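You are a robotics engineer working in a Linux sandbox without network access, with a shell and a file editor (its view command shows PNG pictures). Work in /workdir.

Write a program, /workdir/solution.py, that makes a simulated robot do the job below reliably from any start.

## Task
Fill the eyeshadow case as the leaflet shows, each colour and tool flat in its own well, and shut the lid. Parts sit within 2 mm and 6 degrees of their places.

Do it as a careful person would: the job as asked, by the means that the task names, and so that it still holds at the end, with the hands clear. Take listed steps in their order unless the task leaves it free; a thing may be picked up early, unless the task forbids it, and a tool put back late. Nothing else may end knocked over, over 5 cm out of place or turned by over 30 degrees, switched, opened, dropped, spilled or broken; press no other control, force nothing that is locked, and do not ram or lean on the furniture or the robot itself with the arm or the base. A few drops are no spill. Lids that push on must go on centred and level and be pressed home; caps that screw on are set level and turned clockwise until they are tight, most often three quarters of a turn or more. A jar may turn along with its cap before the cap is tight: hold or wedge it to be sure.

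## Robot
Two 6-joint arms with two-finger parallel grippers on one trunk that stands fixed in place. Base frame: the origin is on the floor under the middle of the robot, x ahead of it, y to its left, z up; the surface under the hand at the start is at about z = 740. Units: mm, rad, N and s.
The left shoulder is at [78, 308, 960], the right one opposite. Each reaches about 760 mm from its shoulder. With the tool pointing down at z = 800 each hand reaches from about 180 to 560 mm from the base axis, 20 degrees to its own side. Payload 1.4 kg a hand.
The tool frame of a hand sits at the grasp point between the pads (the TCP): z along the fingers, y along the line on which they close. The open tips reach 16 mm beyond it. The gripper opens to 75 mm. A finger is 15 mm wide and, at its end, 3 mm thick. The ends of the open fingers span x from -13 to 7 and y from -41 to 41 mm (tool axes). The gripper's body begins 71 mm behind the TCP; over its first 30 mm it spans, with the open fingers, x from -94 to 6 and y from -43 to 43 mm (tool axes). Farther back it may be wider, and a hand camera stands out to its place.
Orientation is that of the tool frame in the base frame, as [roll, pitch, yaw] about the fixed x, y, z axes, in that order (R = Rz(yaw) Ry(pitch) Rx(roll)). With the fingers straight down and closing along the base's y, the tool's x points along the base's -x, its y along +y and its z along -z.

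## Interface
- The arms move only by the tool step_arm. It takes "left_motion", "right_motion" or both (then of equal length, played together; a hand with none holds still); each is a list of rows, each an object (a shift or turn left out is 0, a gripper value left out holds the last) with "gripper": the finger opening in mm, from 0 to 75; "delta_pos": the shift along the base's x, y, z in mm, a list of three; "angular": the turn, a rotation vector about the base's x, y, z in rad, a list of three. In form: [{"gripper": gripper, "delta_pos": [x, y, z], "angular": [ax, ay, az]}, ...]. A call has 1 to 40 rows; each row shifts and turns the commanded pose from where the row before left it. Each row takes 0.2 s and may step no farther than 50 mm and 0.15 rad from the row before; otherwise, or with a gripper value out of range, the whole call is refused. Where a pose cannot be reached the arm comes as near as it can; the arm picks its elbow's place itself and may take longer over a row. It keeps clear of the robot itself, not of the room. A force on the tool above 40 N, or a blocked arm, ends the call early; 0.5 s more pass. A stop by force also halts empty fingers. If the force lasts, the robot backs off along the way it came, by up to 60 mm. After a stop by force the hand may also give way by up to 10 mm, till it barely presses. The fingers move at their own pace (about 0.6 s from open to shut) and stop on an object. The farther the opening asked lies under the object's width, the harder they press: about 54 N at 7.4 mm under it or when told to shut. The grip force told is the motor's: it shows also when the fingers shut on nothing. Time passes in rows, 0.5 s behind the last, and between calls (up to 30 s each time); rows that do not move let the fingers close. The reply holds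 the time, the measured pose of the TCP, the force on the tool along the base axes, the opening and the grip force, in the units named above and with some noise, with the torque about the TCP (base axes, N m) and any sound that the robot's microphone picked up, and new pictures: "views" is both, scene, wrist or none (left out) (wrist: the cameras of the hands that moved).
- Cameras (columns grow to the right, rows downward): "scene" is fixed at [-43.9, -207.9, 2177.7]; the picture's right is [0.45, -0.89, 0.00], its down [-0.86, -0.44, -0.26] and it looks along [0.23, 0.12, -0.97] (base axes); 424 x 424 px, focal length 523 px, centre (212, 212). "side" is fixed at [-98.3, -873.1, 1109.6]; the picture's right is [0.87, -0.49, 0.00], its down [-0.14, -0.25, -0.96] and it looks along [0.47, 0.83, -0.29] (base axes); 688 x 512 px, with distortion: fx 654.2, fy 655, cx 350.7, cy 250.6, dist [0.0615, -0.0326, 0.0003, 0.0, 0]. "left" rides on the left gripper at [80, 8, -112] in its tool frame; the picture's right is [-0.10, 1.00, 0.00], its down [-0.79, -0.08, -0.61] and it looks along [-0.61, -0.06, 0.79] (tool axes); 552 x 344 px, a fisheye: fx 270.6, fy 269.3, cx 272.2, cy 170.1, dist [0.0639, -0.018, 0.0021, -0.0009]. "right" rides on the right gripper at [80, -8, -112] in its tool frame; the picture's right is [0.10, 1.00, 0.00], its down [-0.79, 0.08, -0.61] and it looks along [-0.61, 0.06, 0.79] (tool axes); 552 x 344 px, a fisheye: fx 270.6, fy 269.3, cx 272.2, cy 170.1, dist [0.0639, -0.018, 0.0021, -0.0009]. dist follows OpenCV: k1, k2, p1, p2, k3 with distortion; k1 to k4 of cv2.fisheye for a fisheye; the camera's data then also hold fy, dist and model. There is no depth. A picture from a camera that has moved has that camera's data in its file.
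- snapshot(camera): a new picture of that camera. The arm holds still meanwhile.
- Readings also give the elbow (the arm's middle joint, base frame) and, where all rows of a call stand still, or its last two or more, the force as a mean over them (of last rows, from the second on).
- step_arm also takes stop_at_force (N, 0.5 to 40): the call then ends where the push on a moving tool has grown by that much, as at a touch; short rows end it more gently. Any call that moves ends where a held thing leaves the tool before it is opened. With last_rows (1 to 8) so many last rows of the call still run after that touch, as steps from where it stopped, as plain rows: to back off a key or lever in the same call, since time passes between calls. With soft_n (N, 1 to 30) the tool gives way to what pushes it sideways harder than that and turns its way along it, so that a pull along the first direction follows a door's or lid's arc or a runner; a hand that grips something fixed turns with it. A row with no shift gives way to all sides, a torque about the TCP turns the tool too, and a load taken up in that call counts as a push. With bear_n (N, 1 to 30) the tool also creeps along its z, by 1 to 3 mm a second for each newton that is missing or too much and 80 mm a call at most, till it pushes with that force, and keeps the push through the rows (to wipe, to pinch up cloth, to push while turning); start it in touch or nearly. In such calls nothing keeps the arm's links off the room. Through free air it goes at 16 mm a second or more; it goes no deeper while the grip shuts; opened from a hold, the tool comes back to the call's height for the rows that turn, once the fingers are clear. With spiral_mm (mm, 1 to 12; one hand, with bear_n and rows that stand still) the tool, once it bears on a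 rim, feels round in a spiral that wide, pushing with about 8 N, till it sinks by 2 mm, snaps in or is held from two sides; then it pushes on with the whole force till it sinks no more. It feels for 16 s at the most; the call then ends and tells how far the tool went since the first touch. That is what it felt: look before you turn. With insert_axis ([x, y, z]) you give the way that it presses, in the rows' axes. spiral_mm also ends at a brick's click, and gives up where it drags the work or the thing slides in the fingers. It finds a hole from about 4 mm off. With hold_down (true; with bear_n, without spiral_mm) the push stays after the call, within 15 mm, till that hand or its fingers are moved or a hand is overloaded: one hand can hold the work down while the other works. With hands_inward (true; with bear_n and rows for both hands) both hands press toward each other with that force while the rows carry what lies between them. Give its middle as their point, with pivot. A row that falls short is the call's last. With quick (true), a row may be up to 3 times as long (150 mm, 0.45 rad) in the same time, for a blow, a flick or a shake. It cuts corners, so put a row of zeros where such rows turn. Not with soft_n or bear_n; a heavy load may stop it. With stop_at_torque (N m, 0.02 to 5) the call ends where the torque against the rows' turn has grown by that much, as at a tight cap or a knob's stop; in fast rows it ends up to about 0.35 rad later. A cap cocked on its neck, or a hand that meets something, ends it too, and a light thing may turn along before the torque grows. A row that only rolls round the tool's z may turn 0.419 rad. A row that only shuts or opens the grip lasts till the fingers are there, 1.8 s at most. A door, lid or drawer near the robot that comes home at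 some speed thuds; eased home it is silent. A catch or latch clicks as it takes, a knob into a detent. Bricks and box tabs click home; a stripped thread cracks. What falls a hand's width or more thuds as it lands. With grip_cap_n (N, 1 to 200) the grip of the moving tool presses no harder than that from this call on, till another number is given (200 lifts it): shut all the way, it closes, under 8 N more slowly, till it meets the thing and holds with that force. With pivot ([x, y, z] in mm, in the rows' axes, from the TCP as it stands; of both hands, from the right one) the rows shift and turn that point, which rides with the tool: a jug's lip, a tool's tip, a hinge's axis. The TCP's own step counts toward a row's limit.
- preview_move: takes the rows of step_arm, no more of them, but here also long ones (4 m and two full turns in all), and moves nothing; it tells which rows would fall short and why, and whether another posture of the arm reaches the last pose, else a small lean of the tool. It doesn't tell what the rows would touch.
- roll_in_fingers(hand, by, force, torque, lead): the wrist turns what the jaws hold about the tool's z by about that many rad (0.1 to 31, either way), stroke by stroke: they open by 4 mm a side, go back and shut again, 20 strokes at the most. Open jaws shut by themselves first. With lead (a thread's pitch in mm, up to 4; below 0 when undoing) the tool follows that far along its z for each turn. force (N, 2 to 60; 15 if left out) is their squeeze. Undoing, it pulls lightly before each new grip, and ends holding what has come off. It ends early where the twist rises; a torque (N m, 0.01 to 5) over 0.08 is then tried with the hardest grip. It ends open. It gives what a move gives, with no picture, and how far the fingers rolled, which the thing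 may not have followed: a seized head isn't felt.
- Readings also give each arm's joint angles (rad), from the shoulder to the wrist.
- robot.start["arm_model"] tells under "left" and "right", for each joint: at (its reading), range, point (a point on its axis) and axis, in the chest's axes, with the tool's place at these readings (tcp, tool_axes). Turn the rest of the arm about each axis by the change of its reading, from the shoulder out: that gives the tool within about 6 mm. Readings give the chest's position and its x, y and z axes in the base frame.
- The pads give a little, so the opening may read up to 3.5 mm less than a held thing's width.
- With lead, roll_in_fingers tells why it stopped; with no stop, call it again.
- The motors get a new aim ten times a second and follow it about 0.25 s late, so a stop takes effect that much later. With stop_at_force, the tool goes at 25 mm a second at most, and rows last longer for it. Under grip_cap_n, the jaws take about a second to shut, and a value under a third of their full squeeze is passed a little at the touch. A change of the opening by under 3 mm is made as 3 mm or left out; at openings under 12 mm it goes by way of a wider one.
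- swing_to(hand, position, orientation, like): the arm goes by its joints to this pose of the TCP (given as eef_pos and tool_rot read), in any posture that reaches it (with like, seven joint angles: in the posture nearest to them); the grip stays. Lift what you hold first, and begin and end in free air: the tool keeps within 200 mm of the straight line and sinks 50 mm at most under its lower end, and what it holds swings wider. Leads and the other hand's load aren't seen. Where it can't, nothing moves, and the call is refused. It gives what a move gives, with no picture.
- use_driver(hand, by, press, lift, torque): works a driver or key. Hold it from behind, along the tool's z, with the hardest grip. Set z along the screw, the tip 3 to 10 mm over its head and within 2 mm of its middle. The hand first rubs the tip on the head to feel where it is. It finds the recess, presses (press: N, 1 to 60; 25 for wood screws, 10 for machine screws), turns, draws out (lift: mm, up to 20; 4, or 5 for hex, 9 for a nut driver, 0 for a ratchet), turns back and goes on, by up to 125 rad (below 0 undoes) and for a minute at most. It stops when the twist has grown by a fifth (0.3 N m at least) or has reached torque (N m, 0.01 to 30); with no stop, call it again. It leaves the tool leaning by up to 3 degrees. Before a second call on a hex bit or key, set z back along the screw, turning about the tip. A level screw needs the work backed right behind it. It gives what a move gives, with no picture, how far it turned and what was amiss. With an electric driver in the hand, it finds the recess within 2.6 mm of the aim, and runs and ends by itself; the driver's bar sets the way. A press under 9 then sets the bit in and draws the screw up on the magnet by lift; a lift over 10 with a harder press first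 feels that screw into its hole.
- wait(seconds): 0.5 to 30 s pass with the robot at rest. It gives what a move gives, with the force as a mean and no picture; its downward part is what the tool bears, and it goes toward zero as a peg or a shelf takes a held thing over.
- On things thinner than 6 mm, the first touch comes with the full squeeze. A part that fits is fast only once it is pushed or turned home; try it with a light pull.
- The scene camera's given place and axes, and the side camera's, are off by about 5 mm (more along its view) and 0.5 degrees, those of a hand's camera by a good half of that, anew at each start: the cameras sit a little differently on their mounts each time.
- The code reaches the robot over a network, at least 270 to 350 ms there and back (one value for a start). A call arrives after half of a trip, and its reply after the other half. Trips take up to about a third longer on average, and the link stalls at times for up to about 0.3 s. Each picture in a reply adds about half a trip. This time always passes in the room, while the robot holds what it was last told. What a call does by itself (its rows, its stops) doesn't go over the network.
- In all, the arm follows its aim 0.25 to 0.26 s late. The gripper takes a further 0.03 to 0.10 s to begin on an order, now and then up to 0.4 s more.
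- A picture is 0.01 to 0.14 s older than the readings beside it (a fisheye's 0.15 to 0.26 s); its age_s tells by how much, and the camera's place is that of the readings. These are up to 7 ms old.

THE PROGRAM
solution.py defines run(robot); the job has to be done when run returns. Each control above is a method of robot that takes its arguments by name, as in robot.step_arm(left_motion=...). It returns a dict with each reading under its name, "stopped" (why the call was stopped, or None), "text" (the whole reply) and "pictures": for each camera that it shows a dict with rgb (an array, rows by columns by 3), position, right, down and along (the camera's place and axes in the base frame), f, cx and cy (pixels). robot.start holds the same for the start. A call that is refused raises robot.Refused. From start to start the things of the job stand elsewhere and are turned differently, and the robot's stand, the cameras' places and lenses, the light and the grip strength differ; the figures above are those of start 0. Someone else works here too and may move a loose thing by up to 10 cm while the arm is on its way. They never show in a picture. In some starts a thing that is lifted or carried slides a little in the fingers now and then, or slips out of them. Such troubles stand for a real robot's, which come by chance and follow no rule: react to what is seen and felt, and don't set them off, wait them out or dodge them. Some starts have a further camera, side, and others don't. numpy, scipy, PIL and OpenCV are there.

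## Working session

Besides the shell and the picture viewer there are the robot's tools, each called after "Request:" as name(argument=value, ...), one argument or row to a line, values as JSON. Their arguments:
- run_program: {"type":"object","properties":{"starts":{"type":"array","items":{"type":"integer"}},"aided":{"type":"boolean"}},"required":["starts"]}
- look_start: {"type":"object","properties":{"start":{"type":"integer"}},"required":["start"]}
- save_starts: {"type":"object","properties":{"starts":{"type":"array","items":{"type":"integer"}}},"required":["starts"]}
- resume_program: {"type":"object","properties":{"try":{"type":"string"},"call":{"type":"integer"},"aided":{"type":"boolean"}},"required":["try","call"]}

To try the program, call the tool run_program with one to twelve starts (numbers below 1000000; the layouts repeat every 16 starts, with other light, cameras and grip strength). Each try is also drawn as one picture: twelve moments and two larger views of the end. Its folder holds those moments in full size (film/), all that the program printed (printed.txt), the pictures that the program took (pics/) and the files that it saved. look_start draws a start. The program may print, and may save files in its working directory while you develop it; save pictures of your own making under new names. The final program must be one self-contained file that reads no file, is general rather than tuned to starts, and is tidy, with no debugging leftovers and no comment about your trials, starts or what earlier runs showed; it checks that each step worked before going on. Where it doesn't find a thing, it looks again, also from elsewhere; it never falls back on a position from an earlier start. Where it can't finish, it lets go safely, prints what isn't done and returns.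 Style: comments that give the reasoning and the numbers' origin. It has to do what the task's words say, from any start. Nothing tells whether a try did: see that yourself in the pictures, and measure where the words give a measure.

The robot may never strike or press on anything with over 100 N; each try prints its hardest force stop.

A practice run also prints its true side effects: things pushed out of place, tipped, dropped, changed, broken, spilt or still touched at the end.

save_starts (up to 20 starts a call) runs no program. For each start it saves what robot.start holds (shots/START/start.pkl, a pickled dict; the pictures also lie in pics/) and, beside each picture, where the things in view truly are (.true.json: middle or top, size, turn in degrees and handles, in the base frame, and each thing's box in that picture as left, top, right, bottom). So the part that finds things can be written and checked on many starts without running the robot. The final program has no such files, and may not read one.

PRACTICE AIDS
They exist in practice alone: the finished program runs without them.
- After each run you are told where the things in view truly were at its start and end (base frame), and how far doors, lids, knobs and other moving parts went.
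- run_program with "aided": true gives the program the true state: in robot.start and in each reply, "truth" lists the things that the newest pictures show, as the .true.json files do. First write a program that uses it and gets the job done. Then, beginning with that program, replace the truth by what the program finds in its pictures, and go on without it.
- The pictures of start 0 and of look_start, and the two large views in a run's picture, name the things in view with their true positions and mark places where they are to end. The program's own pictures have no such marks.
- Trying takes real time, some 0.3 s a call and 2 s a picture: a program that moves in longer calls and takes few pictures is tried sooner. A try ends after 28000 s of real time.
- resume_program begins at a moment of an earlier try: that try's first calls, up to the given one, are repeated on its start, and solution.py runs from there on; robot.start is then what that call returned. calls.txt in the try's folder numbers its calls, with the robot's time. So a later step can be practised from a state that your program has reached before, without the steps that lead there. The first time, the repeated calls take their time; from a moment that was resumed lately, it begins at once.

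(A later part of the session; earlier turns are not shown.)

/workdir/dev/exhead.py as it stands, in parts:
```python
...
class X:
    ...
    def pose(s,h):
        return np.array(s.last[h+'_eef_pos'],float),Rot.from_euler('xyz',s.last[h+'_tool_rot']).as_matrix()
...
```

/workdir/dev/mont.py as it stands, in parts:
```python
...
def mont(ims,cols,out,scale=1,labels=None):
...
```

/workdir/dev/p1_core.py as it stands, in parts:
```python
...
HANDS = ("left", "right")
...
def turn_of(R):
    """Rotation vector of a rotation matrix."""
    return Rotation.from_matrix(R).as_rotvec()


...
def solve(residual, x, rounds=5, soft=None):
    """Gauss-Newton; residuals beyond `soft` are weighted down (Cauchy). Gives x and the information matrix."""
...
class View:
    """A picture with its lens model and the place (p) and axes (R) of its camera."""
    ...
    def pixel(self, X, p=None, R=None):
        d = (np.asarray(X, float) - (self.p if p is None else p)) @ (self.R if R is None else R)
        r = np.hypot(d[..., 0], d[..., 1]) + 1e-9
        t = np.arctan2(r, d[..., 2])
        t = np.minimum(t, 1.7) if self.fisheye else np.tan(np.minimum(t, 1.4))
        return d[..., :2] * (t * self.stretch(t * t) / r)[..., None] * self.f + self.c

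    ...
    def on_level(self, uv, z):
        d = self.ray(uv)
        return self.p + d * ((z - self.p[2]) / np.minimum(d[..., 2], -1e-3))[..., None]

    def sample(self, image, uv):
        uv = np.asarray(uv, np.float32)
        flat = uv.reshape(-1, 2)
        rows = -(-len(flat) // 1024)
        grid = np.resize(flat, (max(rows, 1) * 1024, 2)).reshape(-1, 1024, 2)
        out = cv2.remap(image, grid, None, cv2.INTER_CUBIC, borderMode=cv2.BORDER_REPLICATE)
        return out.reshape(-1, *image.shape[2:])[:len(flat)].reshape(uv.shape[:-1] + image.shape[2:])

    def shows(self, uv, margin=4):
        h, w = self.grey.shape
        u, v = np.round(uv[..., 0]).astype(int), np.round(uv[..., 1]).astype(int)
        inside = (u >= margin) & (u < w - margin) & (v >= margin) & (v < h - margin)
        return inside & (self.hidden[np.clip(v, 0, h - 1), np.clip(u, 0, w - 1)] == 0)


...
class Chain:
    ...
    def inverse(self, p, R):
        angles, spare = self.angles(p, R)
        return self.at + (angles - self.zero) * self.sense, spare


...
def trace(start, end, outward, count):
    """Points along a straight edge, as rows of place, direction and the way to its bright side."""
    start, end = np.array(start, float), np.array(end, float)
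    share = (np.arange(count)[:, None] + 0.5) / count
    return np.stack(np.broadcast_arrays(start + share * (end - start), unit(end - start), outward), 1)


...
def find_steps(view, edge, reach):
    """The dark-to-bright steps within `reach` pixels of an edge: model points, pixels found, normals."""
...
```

View /workdir/v/a.png

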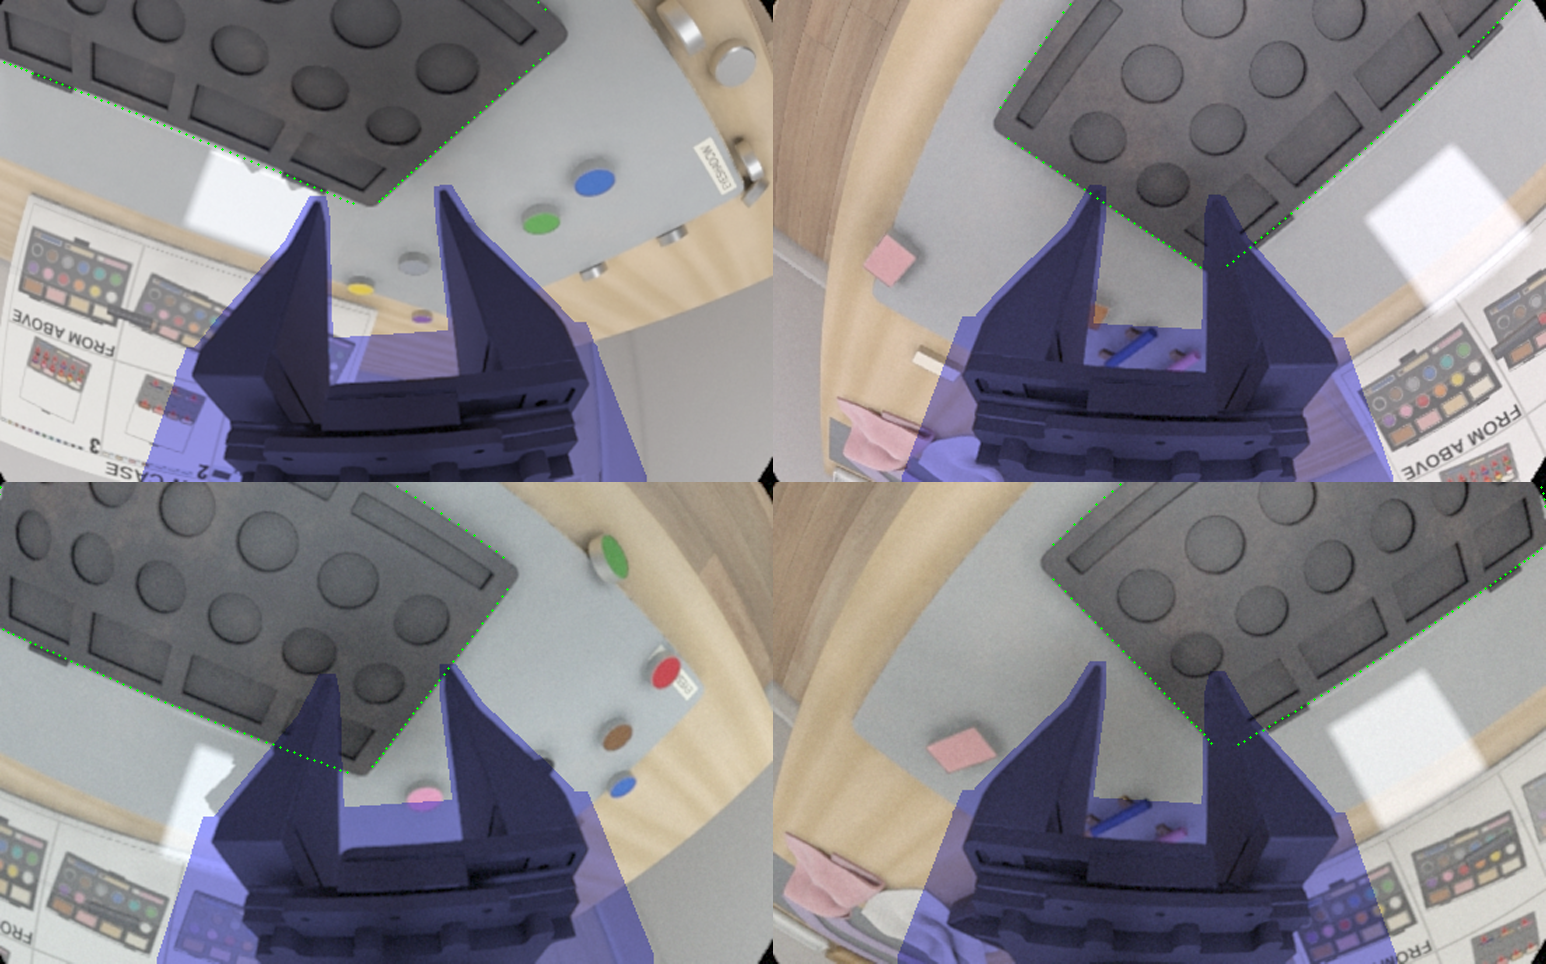

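```bash
cd /workdir/dev; cat > t_joint.py <<'E'
from lib import *
M,out=pickle.load(open('ba.pkl','rb'))
L=pickle.load(open('../runs/003_start0/log.pkl','rb'))
for h in ('right',):
    a=Arm(h,L[0]); a.origin=np.array([386,-118,759.6]); O=[]
    for i,hh,p,R in out:
        if hh!=h: continue
        a.read(L[i]); O.append((i,a.q.copy(),a.chain.inverse(*L[i]['cmd'][h])[0]-a.q,p,R,L[i]['tag']))
    def res(x,lst=False):
        o=[]
        for i,q,lag,p,R,_ in O:
            cp,cR=a.camera(q+np.r_[x[19]*.001*np.tanh(lag[0]/.002),0,0,0,0,0],x[:18]); w=turn_of(R@cR.T); tip=cR@a.mount(x[:18])[1].T@(np.array([0,0,14])-a.mount(x[:18])[0])
            o.append(np.r_[(p*(1+.01*x[18])-cp+np.cross(w,tip))/.5,w/.003])
        return np.concatenate(o)
    x=solve(res,np.zeros(20),np.r_[a.SPREAD,3,5],1,3,5); print(x); a.errors=x[:18]
    for i,q,lag,p,R,tag in O:
        mp,mR=a.mount(); tR=R@mR.T; tp=p*(1+.01*x[18])-tR@mp; d=a.joints(tp,tR)[0]-q
        print(f'{i:3d} {tag[:6]:6s}',' '.join(f'{v:5.2f}' for v in q),'| lag',' '.join(f'{v:4.0f}' for v in lag*1e3),'| d',' '.join(f'{v:5.1f}' for v in d*1e3),'|',' '.join(f'{v:5.1f}' for v in tp-a.pose(q)[0]))
E
python3 t_joint.py
```

```text
[-1.43 15.21  1.64  1.59  1.74 -0.62  1.27 -5.16 -6.31 -0.43 -0.83 -0.67  0.79  2.21 -3.21  0.16 -0.37 -0.13  1.54 -2.94]
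  2 go      0.44  0.73  1.52  0.88  1.57  0.44 | lag   -1   12   11  -13   -3   -2 | d  -2.1  -4.0  -6.5  11.6  -0.9  -1.4 |   0.4  -0.6   3.2
  6 go      0.44  0.73  1.52  0.88  1.57  0.44 | lag    0   11   11  -15   -2   -1 | d  -0.8  -1.0  -0.5   1.9   0.9  -0.2 |   0.1  -0.5   0.5
 10 ax0     0.44  0.76  1.49  0.88  1.57  0.44 | lag   -4   11   -2    3   -2   -8 | d   2.5  -3.8   1.4  -0.3   0.8   0.9 |  -0.2   0.8   1.1
 14 ax0     0.43  0.77  1.47  0.89  1.57  0.44 | lag   -7   11   -4    5   -2  -11 | d   3.3  -4.7   4.8  -3.6   1.0   1.6 |  -0.6   1.0   0.7
 18 ax0     0.44  0.77  1.50  0.89  1.57  0.44 | lag   -1  -13   15  -14   -2   -4 | d   1.6  -0.4   1.3  -1.5   0.6   0.1 |  -0.3   0.4  -0.2
 22 ax0     0.44  0.77  1.52  0.88  1.57  0.44 | lag    1  -23   15  -17   -1    1 | d  -1.2   0.3   0.8  -0.4   1.8   1.5 |   0.1  -0.7  -0.3
 26 ax1     0.45  0.77  1.52  0.88  1.57  0.45 | lag    4  -12   -5   -9   -2    8 | d  -2.5  -0.9   3.2  -2.3   0.2   0.2 |   0.1  -1.0  -0.4
 30 ax1     0.46  0.77  1.51  0.88  1.57  0.46 | lag    4   -5   -5   -4   -2    5 | d  -3.1  -0.7   1.0  -1.5   0.4  -1.8 |   0.7  -1.1  -0.0
 34 ax1     0.45  0.77  1.51  0.88  1.57  0.46 | lag   -5  -16   10  -10   -2   -9 | d   3.7   1.1  -0.4   1.2   1.1   0.3 |  -0.9   0.9  -0.3
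 38 ax1     0.45  0.77  1.53  0.88  1.57  0.45 | lag   -8  -20    8  -15   -3  -13 | d   2.6  -0.5   2.6  -1.2  -0.6  -0.1 |  -1.0   0.7  -0.3
 42 ax2     0.44  0.76  1.53  0.88  1.57  0.45 | lag   -3  -23   -4    7   -2   -7 | d   2.9   0.1   1.8  -4.0   0.3   1.5 |  -0.2   1.1  -0.5
 46 ax2     0.44  0.75  1.52  0.89  1.57  0.45 | lag   -3  -24   -7   11   -2   -7 | d   2.6  -0.4   1.8  -3.5   0.5   1.6 |  -0.2   1.0  -0.4
 50 ax2     0.44  0.75  1.53  0.88  1.57  0.45 | lag   -2   -9    3   -8   -3   -8 | d   3.2   0.4   0.1   2.2   0.0   0.1 |  -1.1   0.8  -0.1
 54 ax2     0.44  0.75  1.53  0.88  1.57  0.45 | lag   -3   -2    1  -13   -3   -6 | d   2.2  -0.1  -0.2   1.3   0.2   1.2 |  -0.6   0.7   0.1
 56 dither  0.43  0.78  1.47  0.89  1.57  0.43 | lag   -1    0    4   -4   -2   -3 | d   1.7  -1.5   0.9  -0.0   1.0   0.4 |  -0.3   0.4   0.4
 58 dither  0.46  0.77  1.51  0.88  1.57  0.46 | lag    1  -12   -1   -3   -2    1 | d  -1.2  -1.2   2.8  -2.4   1.4   0.2 |   0.1  -0.7  -0.2
 60 dither  0.44  0.74  1.52  0.89  1.57  0.44 | lag   -2   -9   -3    1   -2   -4 | d   1.8   0.4   0.1  -0.9   1.2   1.2 |  -0.1   0.5  -0.2
 62 dither  0.45  0.72  1.60  0.84  1.57  0.45 | lag    0  -10   -9    0   -3    2 | d  -1.9  -0.8   2.9  -4.8   0.3   0.1 |   0.6  -0.6  -0.5
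 64 dither  0.42  0.73  1.56  0.85  1.57  0.42 | lag   -2   -1    1   -1   -3   -4 | d   0.5  -1.1   1.5  -1.9  -0.6   0.2 |   0.0   0.3   0.1
 66 dither  0.44  0.75  1.53  0.87  1.57  0.44 | lag   -2   -1   -1   -5   -3   -4 | d   1.9  -3.1   4.9  -6.4  -0.2   0.3 |  -0.1   0.8  -0.1
 68 cal     0.54  0.60  1.59  0.76  1.57  0.17 | lag    4  -22   12  -13   -5  -11 | d  -1.0   2.8  -3.6   4.9   4.7   0.2 |   0.3  -1.1  -0.3
 69 cal     0.59  0.72  1.27  1.10  1.58  0.50 | lag    4   19  -17   11    4    5 | d  -1.6   3.5  -5.9   4.8  -0.3  -0.9 |   0.6  -0.4   0.1
 70 cal     0.66  0.60  1.74  0.55  1.86  1.04 | lag    8  -14    1   -7   10   12 | d  -2.3   4.3  -2.8  -0.4   0.2  -3.9 |   0.9  -0.7  -1.0
 71 cal     0.58  0.70  1.29  0.97  1.45 -0.25 | lag   -3   14  -11   10   -6   -8 | d   5.0   4.2  -6.2   4.9   3.5  -0.0 |  -0.7   1.4  -0.3
 72 cal     0.62  0.55  1.78  0.67  1.51 -0.46 | lag   -3  -24   24  -18    5  -13 | d  -2.2  -0.5   6.2  -5.0  -0.1   4.0 |  -0.5  -1.2  -1.2
 73 cal     0.62  0.43  1.92  0.43  1.60  0.17 | lag    1  -19    9  -13    8    6 | d   1.0   3.1  -3.7   2.3   0.4  -4.2 |   0.3   0.3  -0.3
 74 cal     0.53  0.50  1.64  0.75  1.57 -0.09 | lag   -2   14  -19   18   -3   -3 | d   3.6  -1.9   2.2  -1.4   1.0  -1.5 |  -0.8   1.0   0.2
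 75 cal     0.32  0.37  1.93  0.54  1.59 -0.27 | lag   -1  -17   14  -20    6   -2 | d   3.1  -4.2   2.7  -0.6  -1.6  -1.5 |  -0.7   1.2   0.8
 76 cal     0.46  0.66  1.50  1.05  1.67  0.27 | lag    1   13  -11   11    1    3 | d  -3.5  -2.0   2.0  -3.2  -2.5  -1.0 |   0.7  -0.7   0.1
 77 cal     0.38  0.40  1.88  0.75  1.72  0.51 | lag   -5  -15    2   -6    9    8 | d   4.5  -2.3   1.6   0.0  -3.7  -1.8 |  -1.1   1.8   0.4
 78 cal     0.38  0.29  2.03  0.63  1.80  0.69 | lag   -4  -13    6  -10    9   10 | d   3.7  -6.5   6.9  -4.6  -3.9  -2.7 |  -1.3   1.4   0.4
 79 cal     0.21  0.64  1.45  1.07  1.56  0.64 | lag   -3   17  -19   17   -7   -2 | d   3.9   7.4 -16.4  11.3  -1.1   3.0 |   1.2   2.0   1.1
 80 cal     0.51  0.70  1.36  1.03  1.85  1.05 | lag   -0   23  -31   21    9    4 | d  -2.8  -0.7   0.4   2.9  -4.5   0.8 |  -0.4  -0.7   0.2
 81 cal     0.31  0.28  2.17  0.34  1.58  0.16 | lag   -1  -10   -1   -5   -5   -1 | d   5.9   4.8  -6.0   2.6   4.1   4.7 |   0.5   1.7  -0.2
```

```bash
cd /workdir/dev; sed -i 's/CASE = np.array(\[80.2, 134.4\])/CASE = np.array([80.4, 134.75])/' p2_model.py
python3 - <<'E'
s=open('p3_arm.py').read()
s=s.replace('''        self.read(start)
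        self.aim,''','''        self.motors = None
        self.read(start)
        self.aim,''')
s=s.replace('''        self.q = self.chain.inverse(np.array(reply[self.name + "_eef_pos"], float), R)[0]
''','''        motors = self.chain.inverse(np.array(reply[self.name + "_eef_pos"], float), R)[0]
        # A link stays behind until its motor has crossed the play.
        self.q = motors if self.motors is None else np.clip(self.q, motors - self.PLAY, motors + self.PLAY)
        self.motors = motors
''')
s=s.replace('''    # The readings give''','''    PLAY = np.array([0.0029, 0, 0, 0, 0, 0])
    # The readings give''')
open('p3_arm.py','w').write(s)
E
cat > t_cal2.py <<'E'
from lib import *
C0={10:(500,-105),1:(392,-100),14:(385,-110),2:(440,-25)}
LL={s:pickle.load(open(f'../runs/004_start{s}/log.pkl','rb')) for s in C0}
def cal(s,h):
    L=LL[s]; a=Arm(h,L[0]); a.origin=np.array([*C0[s],759.6]); F=[];V=[]
    for r in L[1:]:
        a.read(r)
        if r.get('h')!=h or h not in r['pictures']: continue
        if r['tag']=='grip' and 20<a.width and abs(a.width-50)>5:
            F.append(a.view(r['pictures'][h]))
            if len(F)==1: a.find_fingers(F[0])
        if r['tag']=='cal':
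            V.append(a.view(r['pictures'][h])); a.find_case(V[-1],40 if len(V)==1 else 16); m=a.calibrate(V,F,(14,8,5))
    return a,a.calibrate(V,F,(3,3))
if __name__=='__main__':
  for P in ([0,0,0],[1.5,0,0],[3,0,0],[4.5,0,0],[6,0,0],[3,3,0],[3,0,3],[3,3,3]):
    Arm.PLAY=np.array([P[0],0,0,0,P[1],P[2]])*1e-3
    print(P,np.array([cal(s,h)[1] for s in C0 for h in HANDS]))
E
python3 t_cal2.py
```

```text
[0, 0, 0] [0.54 0.45 0.62 0.38 0.54 0.47 0.7  0.59]
[1.5, 0, 0] [0.57 0.26 0.34 0.33 0.37 0.44 0.41 0.42]
[3, 0, 0] [0.43 0.26 0.53 0.3  0.4  0.39 0.47 0.39]
[4.5, 0, 0] [0.44 0.28 0.59 0.27 0.43 0.4  0.55 0.36]
[6, 0, 0] [0.62 0.31 0.58 0.32 0.37 0.43 0.48 0.37]
[3, 3, 0] [0.44 0.28 0.37 0.26 0.33 0.51 0.45 0.37]
[3, 0, 3] [0.4  0.31 0.5  0.29 0.35 0.35 0.47 0.41]
[3, 3, 3] [0.46 0.35 0.38 0.27 0.34 0.47 0.43 0.37]
```

```bash
cd /workdir/dev; sed -i 's/PLAY = np.array(\[0.0029, 0, 0, 0, 0, 0\])/PLAY = np.array([2.5, 0, 0, 0, 1.5, 1.5]) * 1e-3/' p3_arm.py
cat > mkviews.py <<'E'
from t_cal2 import *
OUT={}
for s in C0:
    for h in HANDS:
        a,m=cal(s,h); b=Arm(h,LL[s][0]); b.origin,b.errors=a.origin,a.errors; V=[]
        for r in LL[s][1:]:
            b.read(r)
            if r.get('h')==h and h in r['pictures']:
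                v=b.view(r['pictures'][h]); v.tag=r['tag']; v.truth=r.get('truth'); v.rgb=v.rgb.astype('u1'); v.grey=None; V.append(v)
        OUT[s,h]=(a.origin,a.errors,[v.__dict__ for v in V])
pickle.dump(OUT,open('views.pkl','wb'))
E
python3 mkviews.py
cat >> lib.py <<'E'
def loadviews():
    O=pickle.load(open(HERE+'/views.pkl','rb')); out={}
    for k,(o,e,V) in O.items():
        out[k]=[]
        for d in V:
            v=View.__new__(View); v.__dict__.update(d); v.rgb=v.rgb.astype('f4'); v.grey=v.rgb.mean(2); out[k].append(v)
    return out
def ortho(V,z,x0,x1,y0,y1,res):
    X,Y=np.meshgrid(np.arange(x1,x0,-res),np.arange(y1,y0,-res),indexing='ij'); P=np.stack([X,Y,X*0+z],-1); im=np.zeros(P.shape,'f4'); best=np.full(X.shape,1e9)
    for v in V:
        uv=v.pixel(P); d=np.linalg.norm(P-v.p,axis=-1)**2/(v.p[2]-z); ok=v.shows(uv,8)&(d<best)&(np.linalg.norm(uv-v.c,axis=-1)<290); im[ok]=v.sample(v.rgb,uv)[ok]; best[ok]=d[ok]
    return im
def grid(im,x1,y1,res,step=50,c=(255,0,0)):
    for x in range(int(x1//step*step),int(x1-im.shape[0]*res),-step):
        cv2.putText(im,str(x),(2,int((x1-x)/res)-2),0,.4,c)
        for y in range(int(y1//step*step),int(y1-im.shape[1]*res),-step): cv2.drawMarker(im,(int(round((y1-y)/res)),int(round((x1-x)/res))),c,0,7)
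    for y in range(int(y1//step*step),int(y1-im.shape[1]*res),-step): cv2.putText(im,str(y),(int((y1-y)/res),12),0,.4,c)
    return im
E
cat > /tmp/t.py <<'E'
from lib import *
VV=loadviews(); ims=[]
for s in (2,14):
    V=VV[s,'left']+VV[s,'right']
    ims.append(grid(gam(ortho(V,BOARD_Z,-150,260,-390,390,.5)),260,390,.5))
mont(ims,1,'../v/a.png')
# board edges
for s in (10,1,14,2):
  for h in HANDS:
    res={k:[] for k in 'NFLR'}
    for v in VV[s,h]:
        sat=(v.rgb[...,0]-v.rgb[...,2])/(v.grey+10)*100+100; g=v.grey; v.grey=sat
        for k,E in dict(N=trace([-110,-320,BOARD_Z],[-110,320,BOARD_Z],[-1,0,0],200),F=trace([220,-320,BOARD_Z],[220,320,BOARD_Z],[1,0,0],200),L=trace([-95,338,BOARD_Z],[205,338,BOARD_Z],[0,1,0],100),R=trace([-95,-338,BOARD_Z],[205,-338,BOARD_Z],[0,-1,0],100)).items():
            E=E[np.linalg.norm(E[:,0]-v.p,axis=1)<300]
            if len(E)<10 or not v.shows(v.pixel(E[:,0]),10).sum()>10: continue
            X,uv,n=find_steps(v,E,12)
            if len(X)>10: res[k]+=list(v.on_level(uv,BOARD_Z)[:,0 if k in 'NF' else 1])
    print(s,h,{k:(np.percentile(a,[25,50,75]).round(1).tolist()) for k,a in res.items() if a})
E
cp /tmp/t.py t_tmp.py; python3 t_tmp.py
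```

```text
10 left {'N': [-110.8, -109.9, -109.2], 'F': [213.9, 214.8, 216.3], 'L': [341.1, 342.0, 343.0]}
10 right {'N': [-110.8, -109.3, -109.0], 'F': [217.8, 221.2, 221.4], 'R': [-342.6, -342.4, -342.2]}
1 left {'N': [-110.6, -109.5, -108.9], 'F': [216.6, 217.9, 218.7], 'L': [341.0, 341.5, 341.8]}
1 right {'N': [-112.0, -109.9, -109.3], 'F': [216.1, 217.4, 224.4], 'R': [-342.5, -342.2, -341.7]}
14 left {'N': [-110.3, -109.7, -109.0], 'F': [216.4, 218.4, 218.9], 'L': [341.0, 341.3, 341.5]}
14 right {'N': [-111.2, -110.3, -109.3], 'F': [217.6, 218.7, 218.9], 'R': [-344.2, -343.9, -343.6]}
2 left {'N': [-109.9, -109.6, -109.2], 'F': [218.3, 219.3, 220.8], 'L': [342.3, 343.0, 343.6]}
2 right {'N': [-110.4, -109.7, -109.2], 'F': [216.6, 219.2, 219.8], 'R': [-344.4, -344.0, -342.6]}
```

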